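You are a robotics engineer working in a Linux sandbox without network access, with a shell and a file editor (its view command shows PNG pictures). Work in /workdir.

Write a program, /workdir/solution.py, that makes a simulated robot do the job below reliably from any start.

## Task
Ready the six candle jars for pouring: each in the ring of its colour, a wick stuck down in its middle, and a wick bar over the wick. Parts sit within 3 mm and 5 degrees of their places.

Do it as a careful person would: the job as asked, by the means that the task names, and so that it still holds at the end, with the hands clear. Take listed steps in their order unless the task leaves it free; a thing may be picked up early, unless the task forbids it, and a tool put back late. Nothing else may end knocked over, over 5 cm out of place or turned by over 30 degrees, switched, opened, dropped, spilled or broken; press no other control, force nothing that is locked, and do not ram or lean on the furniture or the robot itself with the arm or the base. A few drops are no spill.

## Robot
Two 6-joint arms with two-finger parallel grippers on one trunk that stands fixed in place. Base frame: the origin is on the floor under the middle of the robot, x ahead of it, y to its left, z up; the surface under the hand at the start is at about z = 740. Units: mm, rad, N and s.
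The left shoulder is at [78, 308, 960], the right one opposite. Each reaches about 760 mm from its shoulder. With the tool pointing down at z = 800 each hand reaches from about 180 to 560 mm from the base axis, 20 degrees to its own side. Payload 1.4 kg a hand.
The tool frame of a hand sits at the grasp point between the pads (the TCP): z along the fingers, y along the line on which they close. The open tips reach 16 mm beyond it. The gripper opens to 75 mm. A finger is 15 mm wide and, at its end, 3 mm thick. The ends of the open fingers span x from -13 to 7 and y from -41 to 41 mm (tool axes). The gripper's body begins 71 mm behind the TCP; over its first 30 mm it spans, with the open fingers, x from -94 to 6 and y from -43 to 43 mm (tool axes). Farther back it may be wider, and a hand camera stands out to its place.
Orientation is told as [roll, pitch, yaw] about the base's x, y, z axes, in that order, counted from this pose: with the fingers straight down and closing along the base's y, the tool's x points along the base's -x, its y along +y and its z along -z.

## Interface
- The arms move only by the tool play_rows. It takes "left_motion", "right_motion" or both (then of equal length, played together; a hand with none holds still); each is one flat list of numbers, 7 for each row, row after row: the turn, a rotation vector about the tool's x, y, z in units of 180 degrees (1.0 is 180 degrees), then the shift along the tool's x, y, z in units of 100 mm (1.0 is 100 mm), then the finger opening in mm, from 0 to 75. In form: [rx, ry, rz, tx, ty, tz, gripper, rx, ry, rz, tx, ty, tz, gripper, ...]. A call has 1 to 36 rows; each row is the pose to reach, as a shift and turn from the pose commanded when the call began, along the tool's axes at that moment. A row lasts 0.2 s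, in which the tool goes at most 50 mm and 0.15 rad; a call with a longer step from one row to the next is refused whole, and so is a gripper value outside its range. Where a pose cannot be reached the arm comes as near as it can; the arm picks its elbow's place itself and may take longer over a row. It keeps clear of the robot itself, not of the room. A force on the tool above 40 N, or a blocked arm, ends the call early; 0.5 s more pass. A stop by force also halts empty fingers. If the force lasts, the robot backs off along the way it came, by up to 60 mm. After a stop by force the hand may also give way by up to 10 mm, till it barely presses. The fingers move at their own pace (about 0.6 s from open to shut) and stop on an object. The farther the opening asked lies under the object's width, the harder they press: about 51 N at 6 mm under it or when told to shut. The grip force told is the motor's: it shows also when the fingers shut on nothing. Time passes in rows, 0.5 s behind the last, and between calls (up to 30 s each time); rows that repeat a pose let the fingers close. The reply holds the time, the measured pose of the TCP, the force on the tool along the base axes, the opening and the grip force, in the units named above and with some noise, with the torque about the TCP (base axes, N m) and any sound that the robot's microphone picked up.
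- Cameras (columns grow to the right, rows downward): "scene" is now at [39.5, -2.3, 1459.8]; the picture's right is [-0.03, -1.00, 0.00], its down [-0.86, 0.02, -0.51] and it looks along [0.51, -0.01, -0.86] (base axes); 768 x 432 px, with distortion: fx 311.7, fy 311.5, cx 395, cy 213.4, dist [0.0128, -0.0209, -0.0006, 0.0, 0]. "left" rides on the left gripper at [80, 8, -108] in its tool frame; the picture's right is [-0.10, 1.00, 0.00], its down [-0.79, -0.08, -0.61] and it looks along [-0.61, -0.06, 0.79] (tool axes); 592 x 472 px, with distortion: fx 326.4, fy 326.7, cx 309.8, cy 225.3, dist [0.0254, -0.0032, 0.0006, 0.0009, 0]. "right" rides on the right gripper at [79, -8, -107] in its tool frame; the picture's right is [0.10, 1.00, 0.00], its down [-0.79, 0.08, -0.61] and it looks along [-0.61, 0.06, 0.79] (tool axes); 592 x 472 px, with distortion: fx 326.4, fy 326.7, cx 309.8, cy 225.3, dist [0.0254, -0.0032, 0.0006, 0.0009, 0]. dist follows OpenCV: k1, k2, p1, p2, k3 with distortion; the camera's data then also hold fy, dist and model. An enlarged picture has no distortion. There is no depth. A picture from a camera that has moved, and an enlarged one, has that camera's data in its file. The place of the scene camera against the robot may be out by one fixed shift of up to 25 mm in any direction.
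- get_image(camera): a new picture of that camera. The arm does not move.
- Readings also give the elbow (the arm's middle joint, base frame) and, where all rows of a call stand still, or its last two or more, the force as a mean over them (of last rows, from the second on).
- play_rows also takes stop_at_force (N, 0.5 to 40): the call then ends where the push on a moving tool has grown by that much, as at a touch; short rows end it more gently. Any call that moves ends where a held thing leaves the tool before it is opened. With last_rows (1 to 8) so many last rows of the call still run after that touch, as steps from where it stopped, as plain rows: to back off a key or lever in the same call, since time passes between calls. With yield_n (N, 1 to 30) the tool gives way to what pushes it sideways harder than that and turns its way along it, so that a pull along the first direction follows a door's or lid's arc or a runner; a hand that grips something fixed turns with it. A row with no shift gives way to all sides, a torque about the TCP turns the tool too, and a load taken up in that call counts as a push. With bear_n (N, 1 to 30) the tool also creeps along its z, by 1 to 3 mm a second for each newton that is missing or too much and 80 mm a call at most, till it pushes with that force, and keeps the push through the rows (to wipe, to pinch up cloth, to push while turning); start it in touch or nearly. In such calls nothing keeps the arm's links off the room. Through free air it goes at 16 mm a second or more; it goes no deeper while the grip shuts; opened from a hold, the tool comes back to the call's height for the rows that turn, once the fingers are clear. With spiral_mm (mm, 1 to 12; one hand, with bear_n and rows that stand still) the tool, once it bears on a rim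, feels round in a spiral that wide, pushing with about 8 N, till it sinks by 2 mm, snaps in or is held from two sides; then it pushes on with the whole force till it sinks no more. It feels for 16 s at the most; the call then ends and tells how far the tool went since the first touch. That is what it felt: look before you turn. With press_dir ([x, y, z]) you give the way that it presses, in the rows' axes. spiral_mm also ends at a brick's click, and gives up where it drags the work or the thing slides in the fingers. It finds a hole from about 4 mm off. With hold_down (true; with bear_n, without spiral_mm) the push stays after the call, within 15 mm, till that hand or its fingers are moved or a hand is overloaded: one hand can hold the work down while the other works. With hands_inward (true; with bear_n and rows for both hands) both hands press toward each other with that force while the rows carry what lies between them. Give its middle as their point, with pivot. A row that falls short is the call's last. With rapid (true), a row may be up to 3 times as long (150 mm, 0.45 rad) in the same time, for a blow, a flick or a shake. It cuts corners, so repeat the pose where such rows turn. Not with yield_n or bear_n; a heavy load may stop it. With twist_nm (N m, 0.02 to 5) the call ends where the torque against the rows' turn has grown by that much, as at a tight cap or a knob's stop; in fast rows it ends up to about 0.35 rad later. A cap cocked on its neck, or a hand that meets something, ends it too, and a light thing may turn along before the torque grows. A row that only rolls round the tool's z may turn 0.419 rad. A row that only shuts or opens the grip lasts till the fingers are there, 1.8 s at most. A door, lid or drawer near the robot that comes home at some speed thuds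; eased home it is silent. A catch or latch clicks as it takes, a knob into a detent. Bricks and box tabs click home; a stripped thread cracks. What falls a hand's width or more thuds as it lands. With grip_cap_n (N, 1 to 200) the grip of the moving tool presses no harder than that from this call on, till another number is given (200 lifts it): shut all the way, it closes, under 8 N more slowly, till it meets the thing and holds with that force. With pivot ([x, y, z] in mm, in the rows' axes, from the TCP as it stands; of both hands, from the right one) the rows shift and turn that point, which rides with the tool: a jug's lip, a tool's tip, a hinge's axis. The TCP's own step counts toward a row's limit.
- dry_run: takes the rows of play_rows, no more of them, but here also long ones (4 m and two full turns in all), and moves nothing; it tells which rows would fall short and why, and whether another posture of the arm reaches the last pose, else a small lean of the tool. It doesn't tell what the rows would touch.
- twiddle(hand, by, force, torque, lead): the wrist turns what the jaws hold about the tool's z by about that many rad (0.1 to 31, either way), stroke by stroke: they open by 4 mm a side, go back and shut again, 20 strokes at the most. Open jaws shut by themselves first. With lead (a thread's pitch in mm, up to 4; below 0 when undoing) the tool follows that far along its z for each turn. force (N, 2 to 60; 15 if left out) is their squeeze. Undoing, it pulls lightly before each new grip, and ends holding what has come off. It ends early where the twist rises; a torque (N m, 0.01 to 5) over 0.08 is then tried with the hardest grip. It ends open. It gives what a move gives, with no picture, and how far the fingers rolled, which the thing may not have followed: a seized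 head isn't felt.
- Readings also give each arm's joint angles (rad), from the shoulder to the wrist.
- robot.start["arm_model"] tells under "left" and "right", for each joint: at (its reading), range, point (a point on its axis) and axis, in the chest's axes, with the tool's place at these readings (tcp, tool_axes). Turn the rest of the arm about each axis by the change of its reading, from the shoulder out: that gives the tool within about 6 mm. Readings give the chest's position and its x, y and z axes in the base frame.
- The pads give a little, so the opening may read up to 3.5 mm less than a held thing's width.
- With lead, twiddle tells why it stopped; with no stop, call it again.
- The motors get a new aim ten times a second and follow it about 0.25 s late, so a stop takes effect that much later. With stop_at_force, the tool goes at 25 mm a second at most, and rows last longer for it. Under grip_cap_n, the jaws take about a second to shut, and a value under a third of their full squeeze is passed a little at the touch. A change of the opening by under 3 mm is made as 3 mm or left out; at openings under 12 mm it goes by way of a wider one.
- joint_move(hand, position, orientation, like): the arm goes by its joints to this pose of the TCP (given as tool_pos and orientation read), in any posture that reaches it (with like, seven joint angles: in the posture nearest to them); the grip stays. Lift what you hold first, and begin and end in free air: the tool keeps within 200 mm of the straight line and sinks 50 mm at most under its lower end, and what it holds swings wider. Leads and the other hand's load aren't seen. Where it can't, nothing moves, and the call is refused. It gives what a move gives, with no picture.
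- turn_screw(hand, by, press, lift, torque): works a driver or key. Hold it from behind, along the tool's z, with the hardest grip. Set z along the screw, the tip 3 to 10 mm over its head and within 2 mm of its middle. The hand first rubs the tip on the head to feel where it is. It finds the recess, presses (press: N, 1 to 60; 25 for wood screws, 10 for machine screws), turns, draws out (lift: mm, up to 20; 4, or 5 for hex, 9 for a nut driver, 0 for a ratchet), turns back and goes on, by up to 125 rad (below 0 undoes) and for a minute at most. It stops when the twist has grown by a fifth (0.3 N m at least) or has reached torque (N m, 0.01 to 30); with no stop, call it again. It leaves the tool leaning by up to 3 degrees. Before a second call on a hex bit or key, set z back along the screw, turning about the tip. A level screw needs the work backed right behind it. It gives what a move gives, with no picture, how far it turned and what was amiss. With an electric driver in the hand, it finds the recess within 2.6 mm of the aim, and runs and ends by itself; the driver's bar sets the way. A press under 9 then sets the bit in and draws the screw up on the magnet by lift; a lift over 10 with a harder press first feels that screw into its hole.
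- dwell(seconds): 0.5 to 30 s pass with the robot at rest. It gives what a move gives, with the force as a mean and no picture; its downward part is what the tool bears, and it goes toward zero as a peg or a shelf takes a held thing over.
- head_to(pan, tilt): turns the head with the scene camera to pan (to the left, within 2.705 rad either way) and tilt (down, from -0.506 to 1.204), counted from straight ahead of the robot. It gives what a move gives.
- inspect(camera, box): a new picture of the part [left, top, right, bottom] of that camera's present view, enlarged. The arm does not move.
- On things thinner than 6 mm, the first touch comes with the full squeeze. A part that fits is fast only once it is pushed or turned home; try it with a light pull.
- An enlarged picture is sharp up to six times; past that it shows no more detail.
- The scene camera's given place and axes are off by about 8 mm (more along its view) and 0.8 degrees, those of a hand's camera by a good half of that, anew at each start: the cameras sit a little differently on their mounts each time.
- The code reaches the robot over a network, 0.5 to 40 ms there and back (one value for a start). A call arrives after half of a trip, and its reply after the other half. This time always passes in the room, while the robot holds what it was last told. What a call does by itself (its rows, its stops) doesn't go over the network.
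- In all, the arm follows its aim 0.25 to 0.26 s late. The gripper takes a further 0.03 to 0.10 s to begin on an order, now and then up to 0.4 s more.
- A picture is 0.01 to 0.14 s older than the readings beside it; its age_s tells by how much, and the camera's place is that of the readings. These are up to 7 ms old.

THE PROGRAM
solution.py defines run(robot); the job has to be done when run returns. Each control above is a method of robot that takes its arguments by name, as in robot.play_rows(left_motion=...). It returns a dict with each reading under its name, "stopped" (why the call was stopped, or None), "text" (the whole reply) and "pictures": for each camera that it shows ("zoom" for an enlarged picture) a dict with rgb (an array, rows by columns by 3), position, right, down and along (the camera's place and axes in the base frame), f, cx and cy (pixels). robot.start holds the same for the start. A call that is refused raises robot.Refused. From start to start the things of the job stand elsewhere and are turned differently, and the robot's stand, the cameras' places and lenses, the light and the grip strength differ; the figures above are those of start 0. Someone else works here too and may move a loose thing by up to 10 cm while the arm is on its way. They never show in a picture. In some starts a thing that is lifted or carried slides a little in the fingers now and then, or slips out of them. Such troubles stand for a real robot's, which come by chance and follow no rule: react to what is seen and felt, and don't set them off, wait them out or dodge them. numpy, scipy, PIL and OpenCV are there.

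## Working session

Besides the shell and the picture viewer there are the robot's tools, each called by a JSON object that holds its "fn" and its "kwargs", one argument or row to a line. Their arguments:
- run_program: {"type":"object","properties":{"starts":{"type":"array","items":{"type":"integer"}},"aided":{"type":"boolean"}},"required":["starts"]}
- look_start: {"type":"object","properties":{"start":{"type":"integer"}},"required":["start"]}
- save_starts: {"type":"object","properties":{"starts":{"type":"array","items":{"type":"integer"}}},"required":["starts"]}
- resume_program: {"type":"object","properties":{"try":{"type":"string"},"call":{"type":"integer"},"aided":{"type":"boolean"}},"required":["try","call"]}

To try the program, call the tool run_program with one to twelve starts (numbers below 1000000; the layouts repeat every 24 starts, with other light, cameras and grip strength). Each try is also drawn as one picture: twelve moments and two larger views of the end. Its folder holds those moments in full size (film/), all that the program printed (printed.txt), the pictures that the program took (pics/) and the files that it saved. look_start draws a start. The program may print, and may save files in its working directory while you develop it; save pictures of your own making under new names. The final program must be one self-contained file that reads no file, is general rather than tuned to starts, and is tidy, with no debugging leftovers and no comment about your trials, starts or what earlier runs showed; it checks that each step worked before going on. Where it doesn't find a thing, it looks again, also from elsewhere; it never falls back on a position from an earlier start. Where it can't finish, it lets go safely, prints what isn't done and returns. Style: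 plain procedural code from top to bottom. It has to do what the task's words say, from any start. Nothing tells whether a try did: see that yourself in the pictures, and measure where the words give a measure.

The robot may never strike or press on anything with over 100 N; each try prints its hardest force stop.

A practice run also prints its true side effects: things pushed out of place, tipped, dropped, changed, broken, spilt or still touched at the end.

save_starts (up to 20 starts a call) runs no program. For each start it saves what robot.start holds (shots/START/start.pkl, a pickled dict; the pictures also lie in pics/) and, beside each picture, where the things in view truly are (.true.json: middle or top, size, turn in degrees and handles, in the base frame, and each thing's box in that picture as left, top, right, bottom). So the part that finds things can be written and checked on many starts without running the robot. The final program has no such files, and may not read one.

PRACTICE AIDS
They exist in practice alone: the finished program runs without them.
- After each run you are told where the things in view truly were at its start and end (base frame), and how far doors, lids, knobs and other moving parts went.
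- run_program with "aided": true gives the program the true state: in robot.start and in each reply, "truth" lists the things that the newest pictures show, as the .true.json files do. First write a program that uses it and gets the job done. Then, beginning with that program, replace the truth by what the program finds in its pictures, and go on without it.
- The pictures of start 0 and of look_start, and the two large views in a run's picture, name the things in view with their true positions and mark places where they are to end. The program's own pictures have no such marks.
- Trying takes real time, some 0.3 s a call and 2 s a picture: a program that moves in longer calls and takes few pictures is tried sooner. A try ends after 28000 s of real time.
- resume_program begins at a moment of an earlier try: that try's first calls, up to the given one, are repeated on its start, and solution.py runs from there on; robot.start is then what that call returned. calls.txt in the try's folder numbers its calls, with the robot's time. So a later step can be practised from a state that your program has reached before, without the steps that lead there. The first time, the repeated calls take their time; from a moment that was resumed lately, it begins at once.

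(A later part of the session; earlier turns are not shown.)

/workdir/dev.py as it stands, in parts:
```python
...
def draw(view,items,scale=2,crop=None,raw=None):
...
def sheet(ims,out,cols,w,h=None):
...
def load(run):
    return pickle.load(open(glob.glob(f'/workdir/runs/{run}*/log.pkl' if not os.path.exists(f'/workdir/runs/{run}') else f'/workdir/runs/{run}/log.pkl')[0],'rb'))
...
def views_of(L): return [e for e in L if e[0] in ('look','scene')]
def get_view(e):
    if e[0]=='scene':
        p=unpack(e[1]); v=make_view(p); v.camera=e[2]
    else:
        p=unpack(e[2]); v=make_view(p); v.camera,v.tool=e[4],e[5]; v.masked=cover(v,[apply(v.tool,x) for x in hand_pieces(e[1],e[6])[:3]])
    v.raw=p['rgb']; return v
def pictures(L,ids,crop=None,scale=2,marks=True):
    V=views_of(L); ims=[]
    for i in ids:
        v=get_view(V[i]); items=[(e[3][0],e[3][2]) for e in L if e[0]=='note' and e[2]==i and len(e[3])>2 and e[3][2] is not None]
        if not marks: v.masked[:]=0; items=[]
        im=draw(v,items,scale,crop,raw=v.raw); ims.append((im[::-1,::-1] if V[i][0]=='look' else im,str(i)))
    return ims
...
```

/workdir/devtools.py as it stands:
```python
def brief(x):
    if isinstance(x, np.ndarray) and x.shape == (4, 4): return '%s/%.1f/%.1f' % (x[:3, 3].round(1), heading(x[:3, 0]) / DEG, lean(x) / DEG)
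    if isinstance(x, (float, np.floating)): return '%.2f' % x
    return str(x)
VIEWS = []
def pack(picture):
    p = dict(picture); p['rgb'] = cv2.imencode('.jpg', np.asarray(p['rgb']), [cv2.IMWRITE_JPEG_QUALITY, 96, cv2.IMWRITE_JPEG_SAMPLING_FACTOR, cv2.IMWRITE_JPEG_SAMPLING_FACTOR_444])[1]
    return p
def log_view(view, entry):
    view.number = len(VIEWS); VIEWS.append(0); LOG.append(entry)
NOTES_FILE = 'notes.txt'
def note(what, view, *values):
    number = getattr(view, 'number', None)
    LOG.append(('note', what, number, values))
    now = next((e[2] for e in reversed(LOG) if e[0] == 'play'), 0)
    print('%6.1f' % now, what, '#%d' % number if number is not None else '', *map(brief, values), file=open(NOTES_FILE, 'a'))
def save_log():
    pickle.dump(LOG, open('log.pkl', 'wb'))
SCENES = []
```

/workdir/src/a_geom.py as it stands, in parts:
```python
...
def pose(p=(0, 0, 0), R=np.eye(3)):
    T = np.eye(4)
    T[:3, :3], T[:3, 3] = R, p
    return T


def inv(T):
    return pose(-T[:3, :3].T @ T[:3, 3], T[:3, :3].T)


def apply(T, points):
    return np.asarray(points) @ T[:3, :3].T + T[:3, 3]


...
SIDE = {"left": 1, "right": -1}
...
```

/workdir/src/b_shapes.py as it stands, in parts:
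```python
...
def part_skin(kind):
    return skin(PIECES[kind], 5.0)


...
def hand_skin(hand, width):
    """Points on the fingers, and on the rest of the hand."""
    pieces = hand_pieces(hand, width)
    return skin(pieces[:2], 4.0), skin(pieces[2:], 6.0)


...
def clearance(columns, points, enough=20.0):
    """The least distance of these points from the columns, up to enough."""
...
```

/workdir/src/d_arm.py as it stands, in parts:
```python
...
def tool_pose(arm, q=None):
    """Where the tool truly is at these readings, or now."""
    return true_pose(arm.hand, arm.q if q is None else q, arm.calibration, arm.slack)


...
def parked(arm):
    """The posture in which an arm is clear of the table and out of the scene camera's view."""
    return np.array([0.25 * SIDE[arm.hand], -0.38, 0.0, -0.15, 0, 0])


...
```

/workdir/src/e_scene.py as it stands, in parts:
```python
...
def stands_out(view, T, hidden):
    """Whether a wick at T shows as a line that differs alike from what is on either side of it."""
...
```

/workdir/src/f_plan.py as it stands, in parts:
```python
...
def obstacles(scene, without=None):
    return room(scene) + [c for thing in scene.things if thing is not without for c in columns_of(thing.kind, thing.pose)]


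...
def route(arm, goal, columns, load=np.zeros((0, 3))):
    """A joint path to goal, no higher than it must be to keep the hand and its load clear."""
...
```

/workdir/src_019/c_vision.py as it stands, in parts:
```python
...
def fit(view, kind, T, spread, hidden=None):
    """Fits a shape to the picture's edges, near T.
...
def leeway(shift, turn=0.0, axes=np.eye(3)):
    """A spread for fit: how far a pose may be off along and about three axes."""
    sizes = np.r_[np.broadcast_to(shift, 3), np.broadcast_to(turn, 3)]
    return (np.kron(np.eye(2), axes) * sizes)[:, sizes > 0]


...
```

{"fn": "run_program", "kwargs": {
  "starts": [2,4,6,20,27,25],
  "aided": true
}}

```text
start 2: the program ran to its end; ended at 1061 s after 755 calls; force stops 0; side effects: none; picture: runs/020_start2/film.png
truly, at the start (base frame, mm): candle jar middle [728.0, 355.0, 770.0], turned 6.0 degrees; tabbed wick middle [324.0, -126.0, 789.0], turned -67.0 degrees; wick bar middle [539.0, -123.0, 747.0], turned 4.0 degrees; candle jar middle [338.0, 301.0, 770.0], turned 117.0 degrees; tabbed wick middle [348.0, -181.0, 789.0], turned -67.0 degrees; wick bar middle [616.0, -125.0, 747.0], turned -101.0 degrees; candle jar middle [328.0, 182.0, 770.0], turned -166.0 degrees; tabbed wick middle [372.0, -236.0, 789.0], turned -67.0 degrees; wick bar middle [553.0, -237.0, 747.0], turned 18.0 degrees; candle jar middle [628.0, 404.0, 770.0], turned -118.0 degrees; tabbed wick middle [379.0, -102.0, 789.0], turned -67.0 degrees; wick bar middle [703.0, -222.0, 747.0], turned -156.0 degrees; candle jar middle [526.0, 295.0, 770.0], turned -35.0 degrees; tabbed wick middle [403.0, -157.0, 789.0], turned -67.0 degrees; wick bar middle [517.0, -340.0, 747.0], turned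 -156.0 degrees; candle jar middle [501.0, 490.0, 770.0], turned 169.0 degrees
truly, at the end (base frame, mm): candle jar middle [475.0, 182.0, 782.0], turned -15.0 degrees; tabbed wick middle [564.0, 90.0, 802.0], turned -31.0 degrees; wick bar middle [566.0, 89.0, 817.0], turned -91.0 degrees; candle jar middle [473.0, 90.0, 782.0], turned 138.0 degrees; tabbed wick middle [475.0, 181.0, 802.0], turned -38.0 degrees; wick bar middle [616.0, -125.0, 747.0], turned -101.0 degrees; candle jar middle [567.0, 182.0, 782.0], turned -155.0 degrees; tabbed wick middle [371.0, -237.0, 789.0], turned -66.0 degrees; wick bar middle [475.0, 182.0, 815.0], turned -90.0 degrees; candle jar middle [474.0, -2.0, 782.0], turned -165.0 degrees; tabbed wick middle [565.0, 182.0, 802.0], turned -27.0 degrees; wick bar middle [565.0, -2.0, 815.0], turned -90.0 degrees; candle jar middle [565.0, 91.0, 782.0], turned -58.0 degrees; tabbed wick middle [565.0, -2.0, 802.0], turned -44.0 degrees; wick bar middle [566.0, 181.0, 815.0], turned 90.0 degrees; candle jar middle [566.0, -2.0, 782.0], turned 103.0 degrees
Setback: the wick is not where it was.
Setback: the wick is not where it was.
Setback: the bar is not seen in the hand.
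Setback: the bar is not seen in the hand.
Setback: the bar is not seen in the hand.
Setback: the bar is not seen in the hand.
Setback: the bar is not seen in the hand.
Not done: the wick of ring 6.
Not done: the bar of ring 6.

start 4: the program ran to its end; ended at 1116 s after 813 calls; force stops 0; side effects: none; picture: runs/020_start4/film.png
truly, at the start (base frame, mm): tabbed wick middle [362.0, -225.0, 789.0], turned -89.0 degrees; wick bar middle [711.0, -236.0, 747.0], turned -124.0 degrees; candle jar middle [486.0, 209.0, 770.0], turned 137.0 degrees; tabbed wick middle [363.0, -285.0, 789.0], turned -89.0 degrees; wick bar middle [563.0, -295.0, 747.0], turned 13.0 degrees; candle jar middle [499.0, 343.0, 770.0], turned -127.0 degrees; tabbed wick middle [364.0, -345.0, 789.0], turned -89.0 degrees; wick bar middle [525.0, -372.0, 747.0], turned -3.0 degrees; candle jar middle [672.0, 211.0, 770.0], turned -167.0 degrees; tabbed wick middle [422.0, -224.0, 789.0], turned -89.0 degrees; wick bar middle [640.0, -387.0, 747.0], turned 13.0 degrees; candle jar middle [625.0, 381.0, 770.0], turned -15.0 degrees; tabbed wick middle [423.0, -284.0, 789.0], turned -89.0 degrees; wick bar middle [552.0, -474.0, 747.0], turned -26.0 degrees; candle jar middle [399.0, 116.0, 770.0], turned 30.0 degrees; tabbed wick middle [424.0, -344.0, 789.0], turned -89.0 degrees
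truly, at the end (base frame, mm): candle jar middle [524.0, 31.0, 782.0], turned 24.0 degrees; tabbed wick middle [616.0, 31.0, 802.0], turned -56.0 degrees; wick bar middle [523.0, -153.0, 815.0], turned -90.0 degrees; candle jar middle [524.0, -60.0, 782.0], turned 113.0 degrees; tabbed wick middle [523.0, -60.0, 802.0], turned -69.0 degrees; wick bar middle [523.0, 31.0, 815.0], turned 90.0 degrees; candle jar middle [615.0, 32.0, 782.0], turned -157.0 degrees; tabbed wick middle [524.0, -152.0, 802.0], turned -63.0 degrees; wick bar middle [614.0, 32.0, 815.0], turned -91.0 degrees; candle jar middle [524.0, -152.0, 782.0], turned 158.0 degrees; tabbed wick middle [615.0, -60.0, 802.0], turned -77.0 degrees; wick bar middle [523.0, -60.0, 815.0], turned 90.0 degrees; candle jar middle [616.0, -60.0, 782.0], turned -41.0 degrees; tabbed wick middle [615.0, -151.0, 802.0], turned -106.0 degrees; wick bar middle [613.0, -60.0, 815.0], turned 90.0 degrees; candle jar middle [616.0, -151.0, 782.0], turned -7.0 degrees
Setback: the fingers do not hold the wick.
Setback: the bar is not seen in the hand.
Setback: the bar is not seen in the hand.
Setback: the bar is not seen in the hand.
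Setback: the bar is not seen in the hand.
Not done: the bar of ring 2.
Not done: the bar of ring 3.

start 6: the program ran to its end; ended at 2193 s after 1415 calls; force stops 0; side effects: none; picture: runs/020_start6/film.png
truly, at the start (base frame, mm): candle jar middle [509.0, 299.0, 770.0], turned 146.0 degrees; tabbed wick middle [364.0, -241.0, 789.0], turned -92.0 degrees; wick bar middle [578.0, -259.0, 747.0], turned 5.0 degrees; candle jar middle [735.0, 323.0, 770.0], turned -135.0 degrees; tabbed wick middle [362.0, -301.0, 789.0], turned -92.0 degrees; wick bar middle [691.0, -278.0, 747.0], turned 14.0 degrees; candle jar middle [630.0, 272.0, 770.0], turned -39.0 degrees; tabbed wick middle [360.0, -361.0, 789.0], turned -92.0 degrees; wick bar middle [667.0, -341.0, 747.0], turned -25.0 degrees; candle jar middle [600.0, 177.0, 770.0], turned -33.0 degrees; tabbed wick middle [424.0, -243.0, 789.0], turned -92.0 degrees; wick bar middle [518.0, -373.0, 747.0], turned 1.0 degrees; candle jar middle [395.0, 103.0, 770.0], turned -11.0 degrees; tabbed wick middle [422.0, -303.0, 789.0], turned -92.0 degrees; candle jar middle [698.0, 158.0, 770.0], turned -70.0 degrees; tabbed wick middle [420.0, -363.0, 789.0], turned -92.0 degrees
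truly, at the end (base frame, mm): candle jar middle [523.0, 32.0, 782.0], turned 117.0 degrees; tabbed wick middle [616.0, 31.0, 802.0], turned -57.0 degrees; wick bar middle [578.0, -259.0, 747.0], turned 5.0 degrees; candle jar middle [524.0, -61.0, 782.0], turned -145.0 degrees; tabbed wick middle [522.0, -62.0, 802.0], turned -72.0 degrees; wick bar middle [691.0, -278.0, 747.0], turned 14.0 degrees; candle jar middle [616.0, 31.0, 782.0], turned -60.0 degrees; tabbed wick middle [360.0, -361.0, 789.0], turned -92.0 degrees; wick bar middle [667.0, -341.0, 747.0], turned -25.0 degrees; candle jar middle [567.0, -14.0, 788.0], turned 36.0 degrees; tabbed wick middle [616.0, -153.0, 802.0], turned -85.0 degrees; wick bar middle [485.0, -359.0, 747.0], turned -26.0 degrees; candle jar middle [617.0, -61.0, 782.0], turned -37.0 degrees; tabbed wick middle [618.0, -61.0, 802.0], turned -72.0 degrees; wick bar middle [575.0, -429.0, 747.0], turned -11.0 degrees; candle jar middle [616.0, -153.0, 782.0], turned -127.0 degrees
Setback: the jar is not seen at its place.
Setback: the jar is not seen at its place.
Setback: the jar does not go into its ring.
Setback: the jar is not seen in the hand.
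Setback: the fingers do not hold the wick.
Not done: the jar of ring 6.
Not done: the wick of ring 6.
Not done: the bar of ring 1.
Not done: the bar of ring 2.
Not done: the bar of ring 3.
Not done: the bar of ring 4.
Not done: the bar of ring 5.
Not done: the bar of ring 6.

start 20: the program ran to its end; ended at 1399 s after 966 calls; force stops 0; side effects: none; picture: runs/020_start20/film.png
truly, at the start (base frame, mm): candle jar middle [749.0, 181.0, 770.0], turned -61.0 degrees; tabbed wick middle [303.0, -250.0, 789.0], turned -76.0 degrees; wick bar middle [663.0, -265.0, 747.0], turned -83.0 degrees; candle jar middle [567.0, 234.0, 770.0], turned 39.0 degrees; tabbed wick middle [317.0, -309.0, 789.0], turned -76.0 degrees; wick bar middle [563.0, -340.0, 747.0], turned -15.0 degrees; candle jar middle [699.0, 390.0, 770.0], turned -133.0 degrees; tabbed wick middle [332.0, -367.0, 789.0], turned -76.0 degrees; wick bar middle [461.0, -434.0, 747.0], turned -2.0 degrees; candle jar middle [552.0, 114.0, 770.0], turned 106.0 degrees; tabbed wick middle [361.0, -236.0, 789.0], turned -76.0 degrees; candle jar middle [390.0, 411.0, 770.0], turned 70.0 degrees; tabbed wick middle [376.0, -294.0, 789.0], turned -76.0 degrees; wick bar middle [482.0, -509.0, 747.0], turned 13.0 degrees; candle jar middle [335.0, 93.0, 770.0], turned 114.0 degrees; tabbed wick middle [390.0, -352.0, 789.0], turned -76.0 degrees
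truly, at the end (base frame, mm): candle jar middle [475.0, -19.0, 782.0], turned -104.0 degrees; tabbed wick middle [565.0, -110.0, 802.0], turned -65.0 degrees; wick bar middle [663.0, -265.0, 747.0], turned -83.0 degrees; candle jar middle [475.0, -110.0, 782.0], turned 2.0 degrees; tabbed wick middle [474.0, -18.0, 802.0], turned -27.0 degrees; wick bar middle [423.0, 111.0, 748.0], turned -179.0 degrees; candle jar middle [474.0, -202.0, 782.0], turned 151.0 degrees; tabbed wick middle [474.0, -202.0, 802.0], turned -45.0 degrees; wick bar middle [563.0, -19.0, 815.0], turned 91.0 degrees; candle jar middle [565.0, -18.0, 782.0], turned 94.0 degrees; tabbed wick middle [566.0, -18.0, 802.0], turned -61.0 degrees; wick bar middle [565.0, -111.0, 815.0], turned 90.0 degrees; candle jar middle [567.0, -110.0, 782.0], turned 44.0 degrees; tabbed wick middle [561.0, -214.0, 799.0], turned -57.0 degrees; wick bar middle [474.0, -18.0, 815.0], turned 90.0 degrees; candle jar middle [566.0, -202.0, 782.0], turned 67.0 degrees
Setback: the jar is not seen in its ring.
Setback: stopped in row 21 (right hand): the arm was blocked; the commanded pose is now the measured one.
Setback: the wick is not seen at its place.
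Setback: the bar does not go over the wick.
Setback: the wick is not seen at its place.
Setback: the wick is not seen at its place.
Setback: the bar is not seen in the hand.
Setback: the bar is not where it was.
Setback: the bar is not where it was.
Setback: the bar is not where it was.
Not done: the wick of ring 3.
Not done: the bar of ring 3.
Not done: the bar of ring 5.
Not done: the bar of ring 6.

start 27: the program ran to its end; ended at 1171 s after 844 calls; force stops 0; side effects: none; picture: runs/020_start27/film.png
truly, at the start (base frame, mm): candle jar middle [319.0, 328.0, 770.0], turned -21.0 degrees; tabbed wick middle [345.0, -209.0, 789.0], turned -109.0 degrees; wick bar middle [600.0, -210.0, 747.0], turned -5.0 degrees; candle jar middle [355.0, 40.0, 770.0], turned -156.0 degrees; tabbed wick middle [326.0, -266.0, 789.0], turned -109.0 degrees; wick bar middle [568.0, -252.0, 747.0], turned -1.0 degrees; candle jar middle [493.0, 372.0, 770.0], turned -174.0 degrees; tabbed wick middle [306.0, -323.0, 789.0], turned -109.0 degrees; wick bar middle [521.0, -307.0, 747.0], turned 15.0 degrees; candle jar middle [505.0, 233.0, 770.0], turned -49.0 degrees; tabbed wick middle [402.0, -229.0, 789.0], turned -109.0 degrees; wick bar middle [504.0, -383.0, 747.0], turned -24.0 degrees; candle jar middle [728.0, 324.0, 770.0], turned -63.0 degrees; tabbed wick middle [383.0, -286.0, 789.0], turned -109.0 degrees; wick bar middle [674.0, -332.0, 747.0], turned -17.0 degrees; candle jar middle [635.0, 302.0, 770.0], turned 92.0 degrees
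truly, at the end (base frame, mm): candle jar middle [566.0, -10.0, 782.0], turned -46.0 degrees; wick bar middle [474.0, -102.0, 815.0], turned -90.0 degrees; candle jar middle [566.0, -102.0, 782.0], turned 177.0 degrees; tabbed wick middle [473.0, -10.0, 802.0], turned -148.0 degrees; wick bar middle [566.0, -103.0, 815.0], turned 90.0 degrees; candle jar middle [567.0, 82.0, 782.0], turned 154.0 degrees; tabbed wick middle [474.0, -103.0, 802.0], turned -80.0 degrees; wick bar middle [475.0, -9.0, 815.0], turned 91.0 degrees; candle jar middle [474.0, -102.0, 782.0], turned -87.0 degrees; tabbed wick middle [565.0, -11.0, 802.0], turned -91.0 degrees; wick bar middle [566.0, 82.0, 815.0], turned -90.0 degrees; candle jar middle [474.0, 81.0, 782.0], turned -77.0 degrees; tabbed wick middle [565.0, -102.0, 802.0], turned -92.0 degrees; wick bar middle [474.0, 80.0, 815.0], turned 90.0 degrees; candle jar middle [474.0, -10.0, 782.0], turned 56.0 degrees; tabbed wick middle [473.0, 80.0, 802.0], turned -60.0 degrees
Setback: the fingers do not get down to the jar.
Setback: the jar is not where it was.

start 25: the program ran to its end; ended at 913 s after 702 calls; force stops 0; side effects: none; picture: runs/020_start25/film.png
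truly, at the start (base frame, mm): candle jar middle [377.0, 417.0, 770.0], turned 139.0 degrees; tabbed wick middle [415.0, -225.0, 789.0], turned -104.0 degrees; wick bar middle [698.0, -96.0, 747.0], turned 92.0 degrees; candle jar middle [529.0, 289.0, 770.0], turned -10.0 degrees; tabbed wick middle [400.0, -284.0, 789.0], turned -104.0 degrees; wick bar middle [657.0, -237.0, 747.0], turned 137.0 degrees; candle jar middle [614.0, 201.0, 770.0], turned -56.0 degrees; tabbed wick middle [386.0, -342.0, 789.0], turned -104.0 degrees; wick bar middle [589.0, -311.0, 747.0], turned -9.0 degrees; candle jar middle [500.0, 462.0, 770.0], turned 94.0 degrees; tabbed wick middle [473.0, -240.0, 789.0], turned -104.0 degrees; wick bar middle [707.0, -319.0, 747.0], turned -27.0 degrees; tabbed wick middle [458.0, -298.0, 789.0], turned -104.0 degrees; wick bar middle [571.0, -372.0, 747.0], turned 30.0 degrees; candle jar middle [312.0, 291.0, 770.0], turned -55.0 degrees; tabbed wick middle [444.0, -356.0, 789.0], turned -104.0 degrees
truly, at the end (base frame, mm): candle jar middle [474.0, 83.0, 782.0], turned 89.0 degrees; tabbed wick middle [565.0, 81.0, 802.0], turned -71.0 degrees; wick bar middle [475.0, -102.0, 815.0], turned 90.0 degrees; candle jar middle [475.0, -10.0, 782.0], turned -47.0 degrees; tabbed wick middle [565.0, -103.0, 802.0], turned -82.0 degrees; wick bar middle [475.0, -10.0, 815.0], turned -89.0 degrees; candle jar middle [567.0, 81.0, 782.0], turned -70.0 degrees; tabbed wick middle [474.0, -10.0, 802.0], turned -61.0 degrees; wick bar middle [566.0, -10.0, 815.0], turned 90.0 degrees; candle jar middle [475.0, -102.0, 782.0], turned 27.0 degrees; tabbed wick middle [565.0, -10.0, 802.0], turned -82.0 degrees; wick bar middle [566.0, 82.0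, 815.0], turned 89.0 degrees; candle jar middle [567.0, -10.0, 782.0], turned 112.0 degrees; wick bar middle [476.0, 82.0, 815.0], turned 91.0 degrees; candle jar middle [567.0, -102.0, 782.0], turned -101.0 degrees; tabbed wick middle [474.0, -103.0, 802.0], turned -39.0 degrees
```

```bash
cd /workdir && cat > summ.py <<'EOF'
import sys,pickle,glob,numpy as np
DEG=np.pi/180
def summary(run,lo=0,hi=1e9,bad=False):
    L=pickle.load(open(f'/workdir/runs/{run}/log.pkl','rb')); t=0; out=[]; cur=None; nv=0; last=None
    for e in L:
        if e[0]=='play': t=e[2]
        if e[0] in('look','scene'):
            nv+=1
            if e[0]=='look' and cur is not None: cur[2].append(nv-1)
        if e[0]!='note': continue
        w,v=e[1],e[3]
        if w=='SURVEY': sv=''.join(map(str,v[0])); cur=None
        elif w=='MOVE':
            tl=lambda T: '%d'%round(180-np.arccos(np.clip(T[2,2],-1,1))/DEG) if T is not None else '-'
            cur=[t,'%s %s(%d,%d)>%s %s c%d t%s'%(sv,v[0],v[1][0,3],v[1][1,3],v[2] if v[2] is not None else '(%d,%d)'%tuple(v[6][:2,3]) if v[6] is not None else 'pinch',v[3][0],v[4],tl(v[6] if v[6] is not None else v[5])),[],'']; out.append(cur)
        elif w=='DOUBT': cur=[t,'%s doubt %s %s'%(sv,v[0],v[1]),[],'']; out.append(cur)
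        elif w=='SEARCH':
            if not out or not out[-1][1].startswith('search'): out.append([t,'search '+v[0],[],''])
            out[-1][2].append(e[2])
        elif w=='CHECK' and cur: cur[3]+=' %s%.2f'%('' if v[0] in cur[1] else v[0],v[2])
        elif w=='SETBACK' and out: out[-1][3]+=' !'+v[0][:48]
    print('==',run)
    for t,a,vs,r in out:
        if lo<=t<=hi: print('%4d'%t,a,'#%d-%d'%(vs[0],vs[-1]) if vs else '',r)
if __name__=='__main__': summary(sys.argv[1],*map(float,sys.argv[2:]))
EOF
python3 summ.py 020_start2; python3 summ.py 020_start4 480
```

```text
== 020_start2
  86 666 jar(321,190)>0 l c1 t25 #25-28  0.13
 128 566 jar(518,304)>1 l c1 t25 #32-35  0.44
 162 466 jar(492,499)>2 l c4 t40 #39-42  0.31
 201 366 jar(720,365)>3 l c8 t56 #46-49  0.25
 240 266 jar(330,308)>4 l c0 t5 #53-56  0.28
 274 166 jar(619,414)>5 l c2 t33 #60-63  0.16
 311 066 wick(375,-94)>0 l c1 t25 #67-70  0.26
 351 056 wick(343,-173)>1 l c2 t33 #74-74  !the wick is not where it was
 368 056 wick(319,-118)>1 l c2 t33 #78-81  0.56
 416 046 wick(398,-149)>2 l c3 t40 #85-88  0.28
 455 036 wick(367,-229)>3 l c5 t46 #92-92  !the wick is not where it was
 472 036 wick(343,-174)>3 l c2 t33 #96-99  0.11
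 515 026 wick(422,-205)>4 r c2 t33 #103-106  0.38
 553 016 bar(513,-330)>(326,20) r c27 t5 #110-110 
 587 016 bar(329,19)>0 l c11 t25 #114-117  0.15
 627 015 bar(547,-227)>1 r c23 t51 #121-123  !the bar is not seen in the hand
 671 015 bar(698,-212)>1 r c29 t51 #127-129  !the bar is not seen in the hand
 715 015 bar(534,-114)>(326,140) r c29 t15 #133-133 
 747 015 bar(329,139)>1 l c12 t46 #137-140  0.51
 789 014 bar(700,-211)>2 r c14 t51 #144-147  0.22
 829 013 bar(549,-227)>3 r c13 t51 #151-152  !the bar is not seen in the hand
 867 013 bar(551,-227)>3 r c19 t51 #156-157  !the bar is not seen in the hand
 905 013 bar(552,-227)>3 r c25 t51 #161-162  !the bar is not seen in the hand
 943 013 bar(553,-228)>(326,20) r c19 t15 #166-166 
 973 013 bar(328,19)>3 l c3 t5 #170-173  0.23
1012 012 bar(606,-370)>4 r c7 t40 #177-180  0.19
== 020_start4
 486 036 wick(627,-169)>2 r c6 t40 #99-102  0.93
 522 036 wick(621,-170)>2 r c4 t40 #106-109  0.33
 558 036 wick(429,-359)>3 r c2 t33 #113-116  0.46
 598 026 wick(370,-300)>4 r c1 t25 #120-123  0.38
 638 016 wick(370,-360)>5 r c0 t15 #127-130  0.11
 677 006 bar(530,-389)>(386,-60) r c49 t5 #134-134 
 705 006 bar(388,-59)>0 l c34 t51 #138-141  0.42
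 746 005 bar(556,-491)>1 r c34 t52 #145-148  1.07
 788 004 bar(569,-312)>3 r c9 t40 #152-155  0.40
 830 003 bar(645,-405)>4 r c6 t33 #159-162  0.22
 871 002 bar(727,-508)>5 r c36 t56 #166-167  !the bar is not seen in the hand
 914 002 bar(728,-508)>5 r c43 t56 #171-172  !the bar is not seen in the hand
 952 002 bar(726,-508)>5 r c48 t56 #176-177  !the bar is not seen in the hand
 993 002 bar(718,-255)>pinch r c43 t51 #181-181 
1017 002 bar(716,-255)>5 r c11 t51 #185-187  !the bar is not seen in the hand
1065 002 bar(718,-254)>5 r c17 t51 #191-194  0.26
```

```bash
cd /workdir && grep -E " #(122|123|152|157) |grip  bar" runs/020_start2/notes.txt | cut -c1-130 | head -22; python3 - <<'EOF'
from dev import *
a=pictures(load('020_start2'),[121,123,152,145],scale=1.5); b=pictures(load('020_start4'),[167,187],scale=1.5)
sheet(a+b,'v/a.png',3,560)
EOF
```

```text
 572.9 grip  bar [-0.96  1.13 19.12] 16.20
 602.2 grip  bar [ 3.65 -1.08 18.9 ] 16.20
 641.0 grip  bar [ 8.24  0.09 20.3 ] 16.20
 647.2 held #122 bar [542.6  97.6 852.5]/89.8/7.3 [542.4  97.4 853.6]/90.0/7.4 0.62 34
 647.2 held #122 bar [542.6  97.6 852.5]/89.8/7.3 [542.6  97.6 852.5]/89.8/7.3 0.00 0
 647.2 seat #122 jar [558.6  99.7 752. ]/90.3/0.0 [558.8 100.  751.8]/90.3/0.1 0.92 118 1
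 647.2 seat #122 jar [558.6  99.7 752. ]/90.3/0.0 [558.8 100.  751.8]/90.3/0.1 0.92 118 1
 647.2 seat #122 wick [559.3  99.5 757.8]/90.3/0.0 [557.2  98.2 757.8]/90.3/0.0 0.70 33 1
 647.2 measure #122 wick 1 None [-2.63 -0.94  0.  ] 0.00 0.00
 653.9 held #123 bar [559.   99.3 818.5]/90.3/7.1 [558.   99.2 819.6]/90.2/7.2 0.41 32
 653.9 held #123 bar [559.   99.3 818.5]/90.3/7.1 [559.   99.3 818.5]/90.3/7.1 0.00 0
 685.4 grip  bar [ 9.28  0.41 21.53] 16.20
 731.1 grip  bar [ 1.85 -0.37 19.68] 16.20
 762.4 grip  bar [11.02 -0.24 16.24] 16.20
 804.9 grip  bar [15.04  0.85 15.3 ] 15.90
 844.3 grip  bar [ 5.67 -0.16 21.15] 16.20
 850.5 held #152 bar [449.7 190.4 857.9]/90.1/0.5 [449.7 190.4 857.9]/90.1/0.5 0.00 0
 850.5 held #152 bar [449.7 190.4 857.9]/90.1/0.5 [448.2 189.3 857.6]/89.8/1.4 0.42 43
 882.6 grip  bar [ 6.88  0.11 20.49] 16.20
 888.7 held #157 bar [449.6 191.6 855.2]/90.2/0.5 [449.6 191.6 855.2]/90.2/0.5 0.00 0
 888.7 held #157 bar [449.6 191.6 855.2]/90.2/0.5 [449.6 191.6 855.2]/90.2/0.5 0.00 0
 921.1 grip  bar [ 6.72  0.2  21.15] 16.20
```

View /workdir/v/a.png

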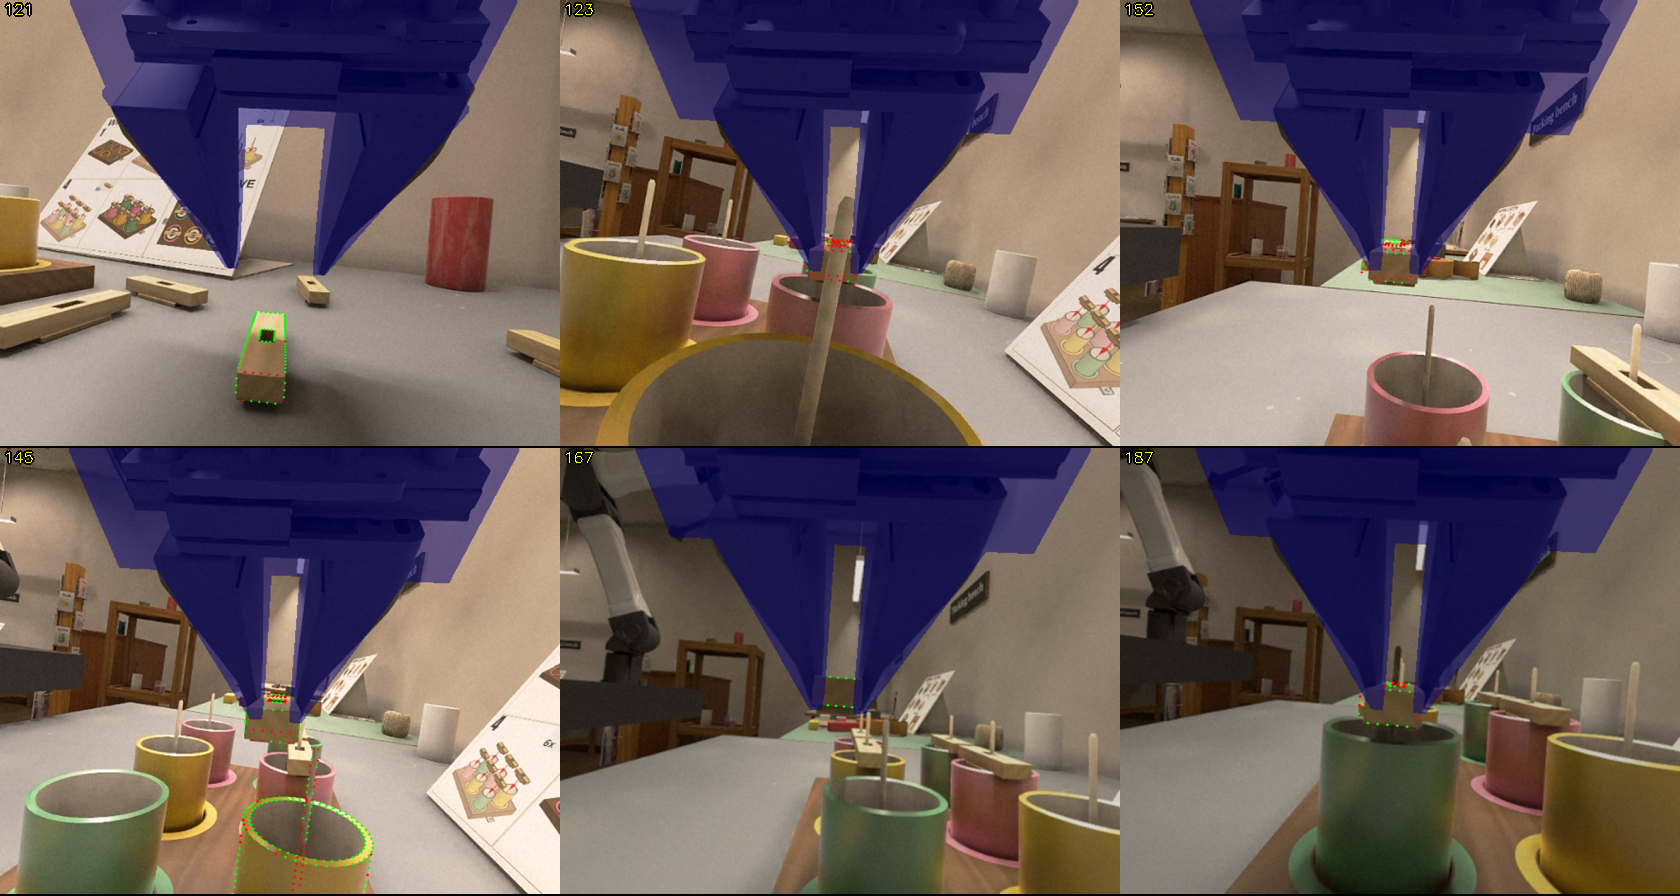

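```bash
cd /workdir && python3 summ.py 020_start4 0 490; python3 summ.py 020_start6 0 800;  python3 - <<'EOF'
from dev import *
L=load('020_start2'); V=views_of(L); ims=[]
for i in (74,92,78):
    e=[e for e in L if e[0]=='note' and e[2]==i and e[1]=='pick'][0]; v=get_view(V[i]); T=e[3][1]
    s=fit(v,'wick',T,leeway((3,3,0.7))); print(i,s.support,s.count,(s.pose-T)[:3,3],stands_out(v,s.pose,v.masked),v.noise)
    ims.append((draw(v,[('wick',s.pose)],3,40,raw=v.raw)[::-1,::-1],str(i)))
sheet(ims,'v/a.png',3,400,640)
EOF
```

```text
== 020_start4
  85 666 jar(514,326)>0 l c3 t40 #25-28  0.26
 123 566 jar(640,363)>1 l c7 t51 #32-35  0.27
 160 466 jar(411,101)>2 r c2 t33 #39-42  0.11
 196 366 jar(739,352)>3 l c6 t51 #46-49  0.19
 232 266 jar(499,192)>4 l c2 t33 #53-56  0.23
 268 166 jar(686,192)>5 l c5 t46 #60-63  0.67
 307 066 jar(530,-169)>5 r c0 t15 #67-70  0.17
 339 066 wick(370,-240)>0 l c4 t40 #74-77  0.33
 381 056 wick(430,-240)>1 r c4 t40 #81-84  0.53
 426 046 wick(430,-300)>2 r c3 t33 #88-91  0.88
 464 036 wick(627,-169)>2 r c5 t33 #95-95  !the fingers do not hold the wick
 486 036 wick(627,-169)>2 r c6 t40 #99-102  0.93
== 020_start6
  84 666 jar(603,172)>0 l c4 t40 #25-28  0.28
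 129 566 jar(398,98)>1 r c3 t40 #32-35  0.13
 166 466 jar(701,154)>(390,-60) l c24 t51 #39-39 
 197 466 jar(389,-57)>2 r c2 t33 #43-46  0.35
 233 366 jar(512,295)>3 l c1 t25 #50-53  0.38
 270 266 jar(739,319)>4 l c9 t56 #57-60  0.27
 306 166 doubt jar 0 #64-64  !the jar is not seen at its place
 320 166 doubt jar 0 #68-68  !the jar is not seen at its place
 334 166 jar(633,268)>0 l c5 t40 #72-76  !the jar does not go into its ring
 425 166 jar(631,263)>0 l c7 t46 #80-82  !the jar is not seen in the hand
 465 166 jar(631,264)>0 l c10 t40 #86-89  0.16
 505 search jar #93-106 
 565 066 wick(369,-246)>0 l c5 t46 #107-110  0.33
 607 search jar #114-122 
 634 056 wick(427,-308)>1 r c3 t40 #123-126  0.22
 676 search jar #130-140 
 712 046 wick(429,-248)>2 r c2 t33 #141-144  0.14
 760 036 wick(425,-367)>3 r c2 t33 #148-151  0.24
74 0.6103896103896104 77 [-1.25 -1.07 -0.02] True 4.079781
92 0.5818181818181818 55 [ 0.48 -5.75  1.17] True 3.9721127
78 0.7435897435897436 78 [-1.38 -1.69 -0.03] True 4.0603604
```

View /workdir/v/a.png

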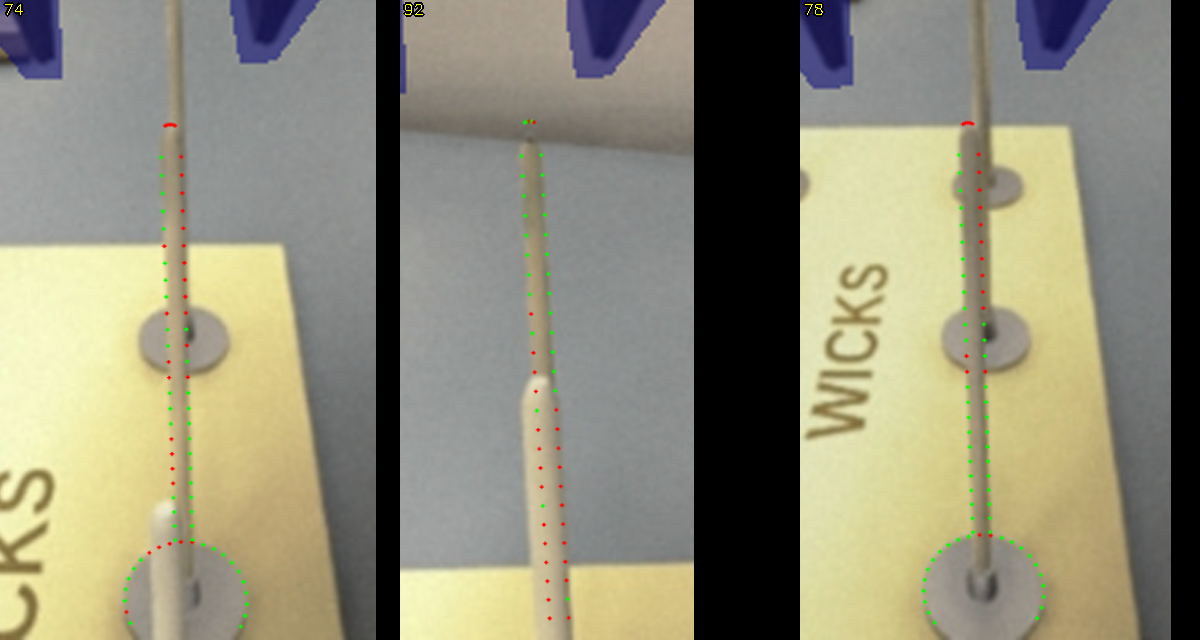

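```bash
cd /workdir && cat >> dev.py <<'EOF'

def things_at(L,t):
    now=0; best=None
    for e in L:
        if e[0]=='play': now=e[2]
        if e[0]=='things' and now<=t+0.5: best=e
    return pickle.loads(best[1])
def scene_at(L,t):
    th,board,cards,poster,cals=things_at(L,t)
    arms=[SimpleNamespace(hand=h,calibration=c,slack=0.0,q=None,grip=75.0,hold=None) for h,c in zip(SIDE,cals)]
    for a in arms: a.q=parked(a)
    return SimpleNamespace(things=th,board=board,cards=cards,poster=poster,arms=arms,setbacks=[],misses=[],tries=Counter())
def list_things(L,t,kind=None):
    for x in things_at(L,t)[0]:
        if kind in (None,x.kind): print(x.kind,brief(x.pose),x.ring,x.good,'m%.1f s%.2f'%(x.merit,getattr(x,'support',0)))
def truth_track(L,name,near,r=150):
    now=0; last=None
    for e in L:
        if e[0]=='play': now=e[2]
        if e[0]=='look' and e[7]:
            for t in e[7]:
                if name in t['name'] and t.get('tilt',0)>3: print(now,t['centre'],t['tilt'])
EOF
python3 - <<'EOF'
from dev import *
L=load('020_start2'); list_things(L,553,'wick')
L=load('020_start4'); list_things(L,1200,'bar')
L=load('020_start6'); 
sheet(pictures(L,[53,54,57,58,59,60,61,64,62],scale=1,marks=False),'v/a.png',3,560,400)
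EOF
awk '$1>270 && $1<307' runs/020_start6/notes.txt | grep -v -E "seat|measure|board" | cut -c1-170
```

```text
wick [558.6 191.2 758. ]/90.3/0.0 0 True m6.7 s0.85
wick [557.6  98.7 758. ]/90.3/0.0 1 True m7.1 s0.87
wick [560.7   5.9 758. ]/90.3/0.0 2 True m5.4 s0.76
wick [466.9 190.5 758. ]/90.3/0.0 3 True m3.7 s0.90
wick [ 422.3 -205.3  745. ]/0.0/0.0 None None m6.0 s0.80
wick [ 727.8 -108.2  740. ]/0.0/0.0 None None m4.6 s0.70
bar [625.6  13.1 807.7]/88.5/0.1 0 True m9.0 s0.91
bar [622.5 -78.1 808. ]/88.9/0.1 1 False m8.7 s0.90
bar [533.7  14.3 807.9]/89.3/0.3 3 True m5.8 s0.74
bar [533.  -77.3 808. ]/89.1/0.1 4 True m6.7 s0.79
bar [ 531.6 -169.2  807.8]/89.2/0.2 5 True m5.3 s0.70
bar [ 728.5 -508.5  740. ]/15.1/0.0 None None m7.3 s0.82
 277.3 pick #57 jar [739.2 319.5 740. ]/0.0/0.0 [740.1 318.4 741.8]/0.0/0.0 0.80
 282.3 reached  [ 0.45  0.61 -1.17]
 283.9 grip  jar [34.14 -0.55 22.41] 54.00
 289.8 held #58 jar [521.  -59.4 784.9]/-7.9/2.1 [519.8 -58.2 784.6]/-7.9/2.1 0.91 46
 289.8 held #58 jar [521.  -59.4 784.9]/-7.9/2.1 [520.  -58.3 784.9]/-7.9/1.1 0.89 45
 292.4 held #59 jar [524.6 -61.8 763.3]/-8.1/1.1 [525.1 -61.9 763.2]/-8.1/0.6 0.91 45
 292.4 held #59 jar [524.6 -61.8 763.3]/-8.1/1.1 [525.4 -62.  763.6]/-8.1/0.9 0.93 45
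 295.6 aimed  0.75 [ 1.81 -2.02  9.65]
 296.9 sunk  [-1.21  1.08 -3.09] 0.17
 297.6 down  [ 0.32 -0.06 -0.17] 0.51
 300.5 CHECK  jar 4 0.27
 306.4 SURVEY  [1, 6, 6] 54 s
 306.4 DOUBT  jar 0
```

View /workdir/v/a.png

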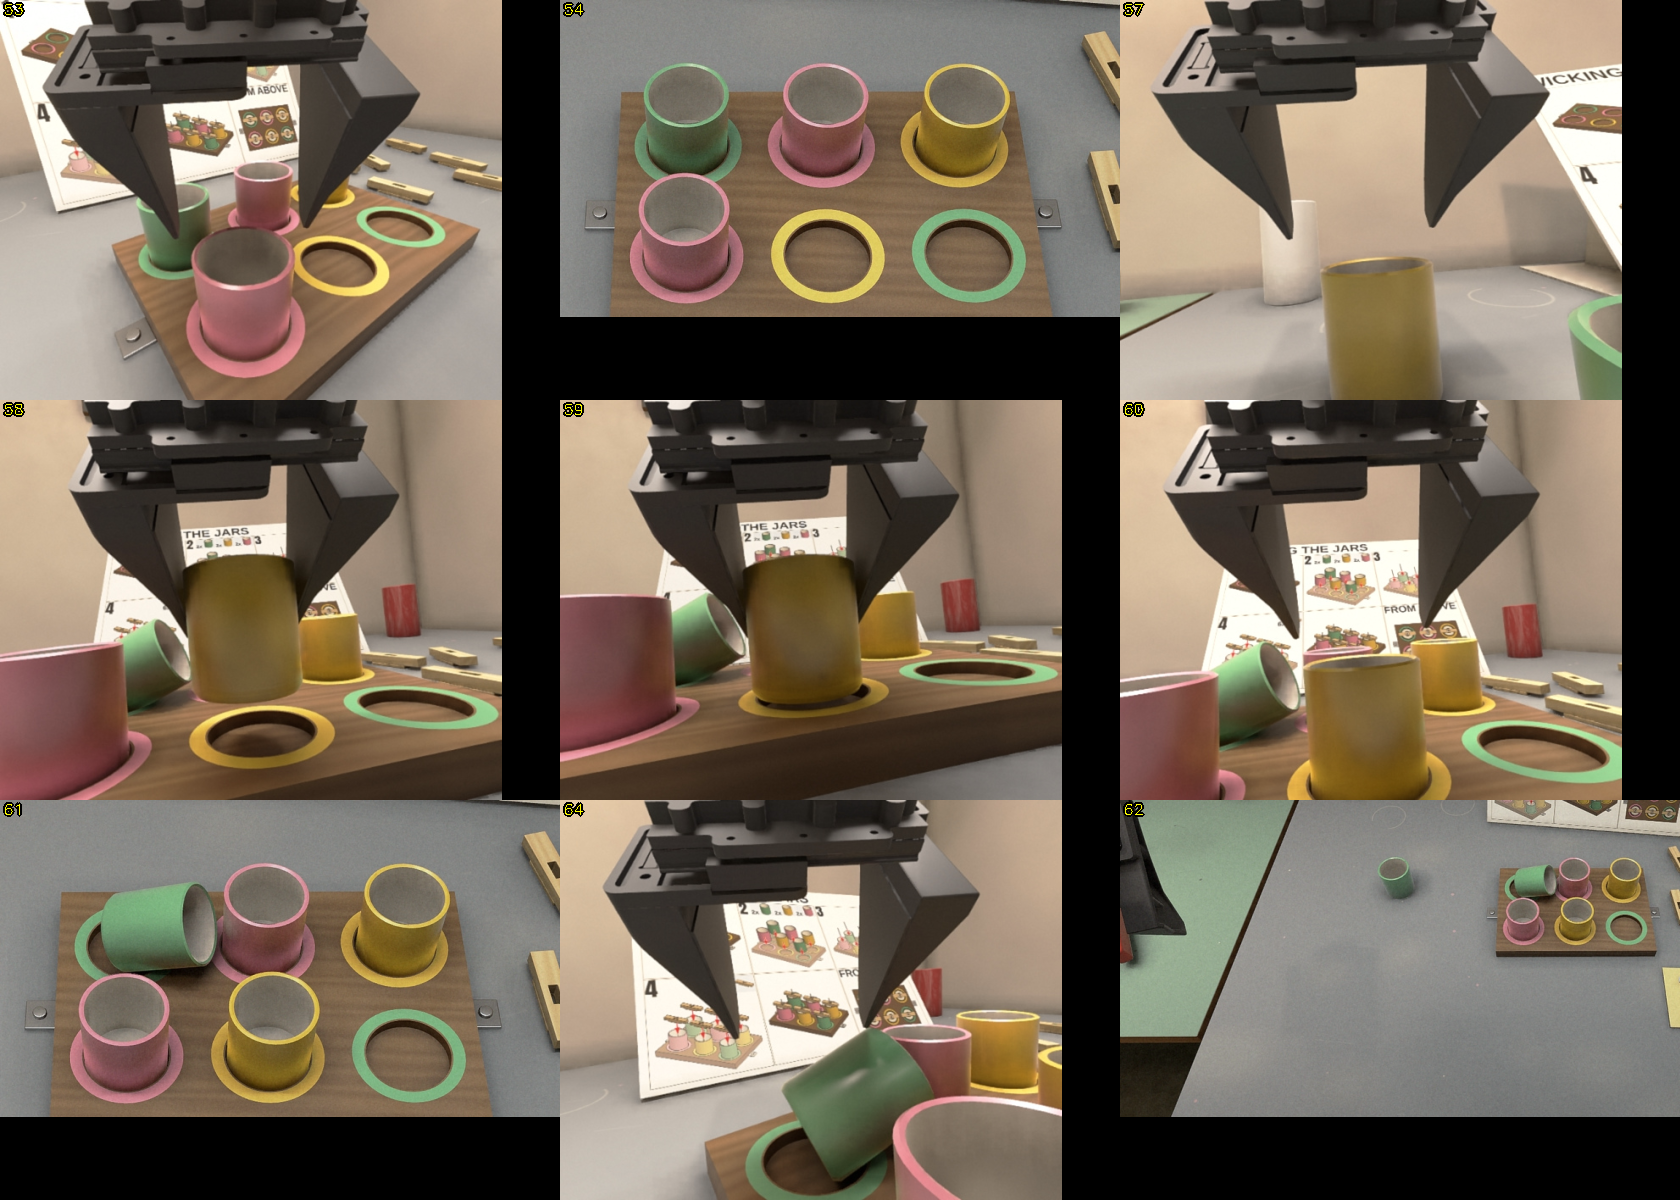

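```bash
cd /workdir && cat > t17.py <<'EOF'
from dev import *
L=load('020_start6'); sc=scene_at(L,271); arm=sc.arms[0]
P=[e for e in L if e[0]=='play' and 283<e[2]<290]
for e in P: print(e[2],e[4].round(2),e[5])
mv=[e for e in L if e[0]=='note' and e[1]=='MOVE'][5][3]
thing=[t for t in sc.things if t.kind=='jar' and t.pose[0,3]>700][0]
arm.q=P[1][4]; arm.grip=0.0; goal=P[2][4]; hold=inv(mv[5])@pose(thing.pose[:3,3])
cols=np.array(obstacles(sc,thing)); print(np.array(sc.poster))
load_=apply(hold,part_skin('jar'))
path=route(arm,goal,cols,load_); print([tool_pose(arm,q)[:3,3].round() for q in [arm.q]+path])
pts=np.vstack([*hand_skin('left',0.0),load_])
for a,b in zip([arm.q]+path,path):
    g=[]
    for q in np.linspace(a,b,14):
        p=apply(tool_pose(arm,q),pts); d=[clearance(cols[k:k+1],p,60) for k in range(len(cols))]; g.append('%d:%.0f'%(np.argmin(d),min(d)))
    print(' '.join(g))
EOF
python3 t17.py; python3 summ.py 020_start20 300
```

```text
283.9 [ 0.03  1.29 -0.71 -1.53  0.   -0.03] [-5.7  0.2  0.7]
285.5 [ 0.03  1.22 -0.73 -1.4   0.   -0.03] [-0.4  0.2 -2.5]
289.8 [-0.77  0.86 -0.12 -1.56  0.5   0.38] [-0.7  0.   1.4]
[[ 898.57 -109.04   -0.1   100.    220.05    0.      0.   1100.  ]]
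[array([735., 318., 814.]), array([720., 317., 906.]), array([512., -53., 893.]), array([522., -61., 826.])]
10:26 10:29 10:33 10:39 10:45 10:51 10:54 10:56 10:58 0:60 0:60 0:60 0:60 0:60
0:60 0:60 0:60 0:60 0:60 0:60 0:60 6:45 6:42 6:41 6:40 9:41 9:40 9:47
9:47 9:43 9:40 9:37 9:34 9:32 9:31 9:30 9:31 9:31 9:32 9:32 0:28 0:23
== 020_start20
 316 166 jar(675,376)>5 l c7 t51 #67-70  0.62
 357 066 jar(446,-216)>5 r c0 t5 #74-77  0.10
 390 066 wick(333,-247)>0 r c3 t40 #81-84  0.75
 430 056 wick(537,-31)>0 r c4 t40 #88-91  0.09
 470 056 wick(275,-262)>1 r c2 t33 #95-98  0.38
 511 046 wick(348,-305)>2 r c1 t25 #102-105  0.04
 547 036 wick(290,-320)>3 r c1 t25 #109-112  0.60
 591 026 wick(447,-32)>3 r c2 t25 #116-119  0.61
 643 026 doubt wick 3 #123-123  0.33
 656 026 doubt wick 3 #127-127  0.72
 668 026 wick(450,-30)>3 r c2 t25 #131-134  0.36
 709 026 wick(362,-364)>4 r c0 t15 #138-141  0.06
 749 016 wick(304,-378)>5 r c0 t5 #145-148  0.05
 790 006 bar(534,-352)>0 r c20 t46 #152-155  0.61
 833 005 bar(537,-30)>0 l c23 t62 #159-162  0.83
 871 005 bar(539,-32)>0 r c35 t51 #166-167  !the jar is not seen in its ring !stopped in row 21 (right hand): the arm was bloc
 909 005 doubt wick 0 #171-171  !the wick is not seen at its place
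 925 005 doubt wick 0 #175-175  2.78
 939 005 doubt bar 0 #179-179  0.77
 952 005 bar(538,-32)>(390,100) l c55 t56 #183-183 
 983 005 wick(531,-32)>0 r c4 t40 #187-190  0.51
1031 005 bar(432,-445)>0 r c28 t51 #194-195  !the bar does not go over the wick
1081 005 doubt wick 2 #199-199  !the wick is not seen at its place
1100 005 doubt wick 2 #203-203  !the wick is not seen at its place
1121 016 bar(432,-449)>0 r c23 t51 #207-208  !the bar is not seen in the hand
1167 015 bar(433,-448)>0 r c29 t51 #212-215  0.70
1214 014 bar(608,-458)>1 r c14 t46 #219-222  0.40
1260 013 bar(453,-521)>3 r c4 t25 #226-229  0.38
1306 search bar #233-234 
1306 012 bar(400,-20)>4 l c21 t51 #235-235  !the bar is not where it was
1330 search bar #239-240 
1330 012 bar(400,-20)>4 l c27 t51 #241-241  !the bar is not where it was
1360 search bar #245-246 
1360 012 bar(400,-20)>4 l c33 t51 #247-247  !the bar is not where it was
```

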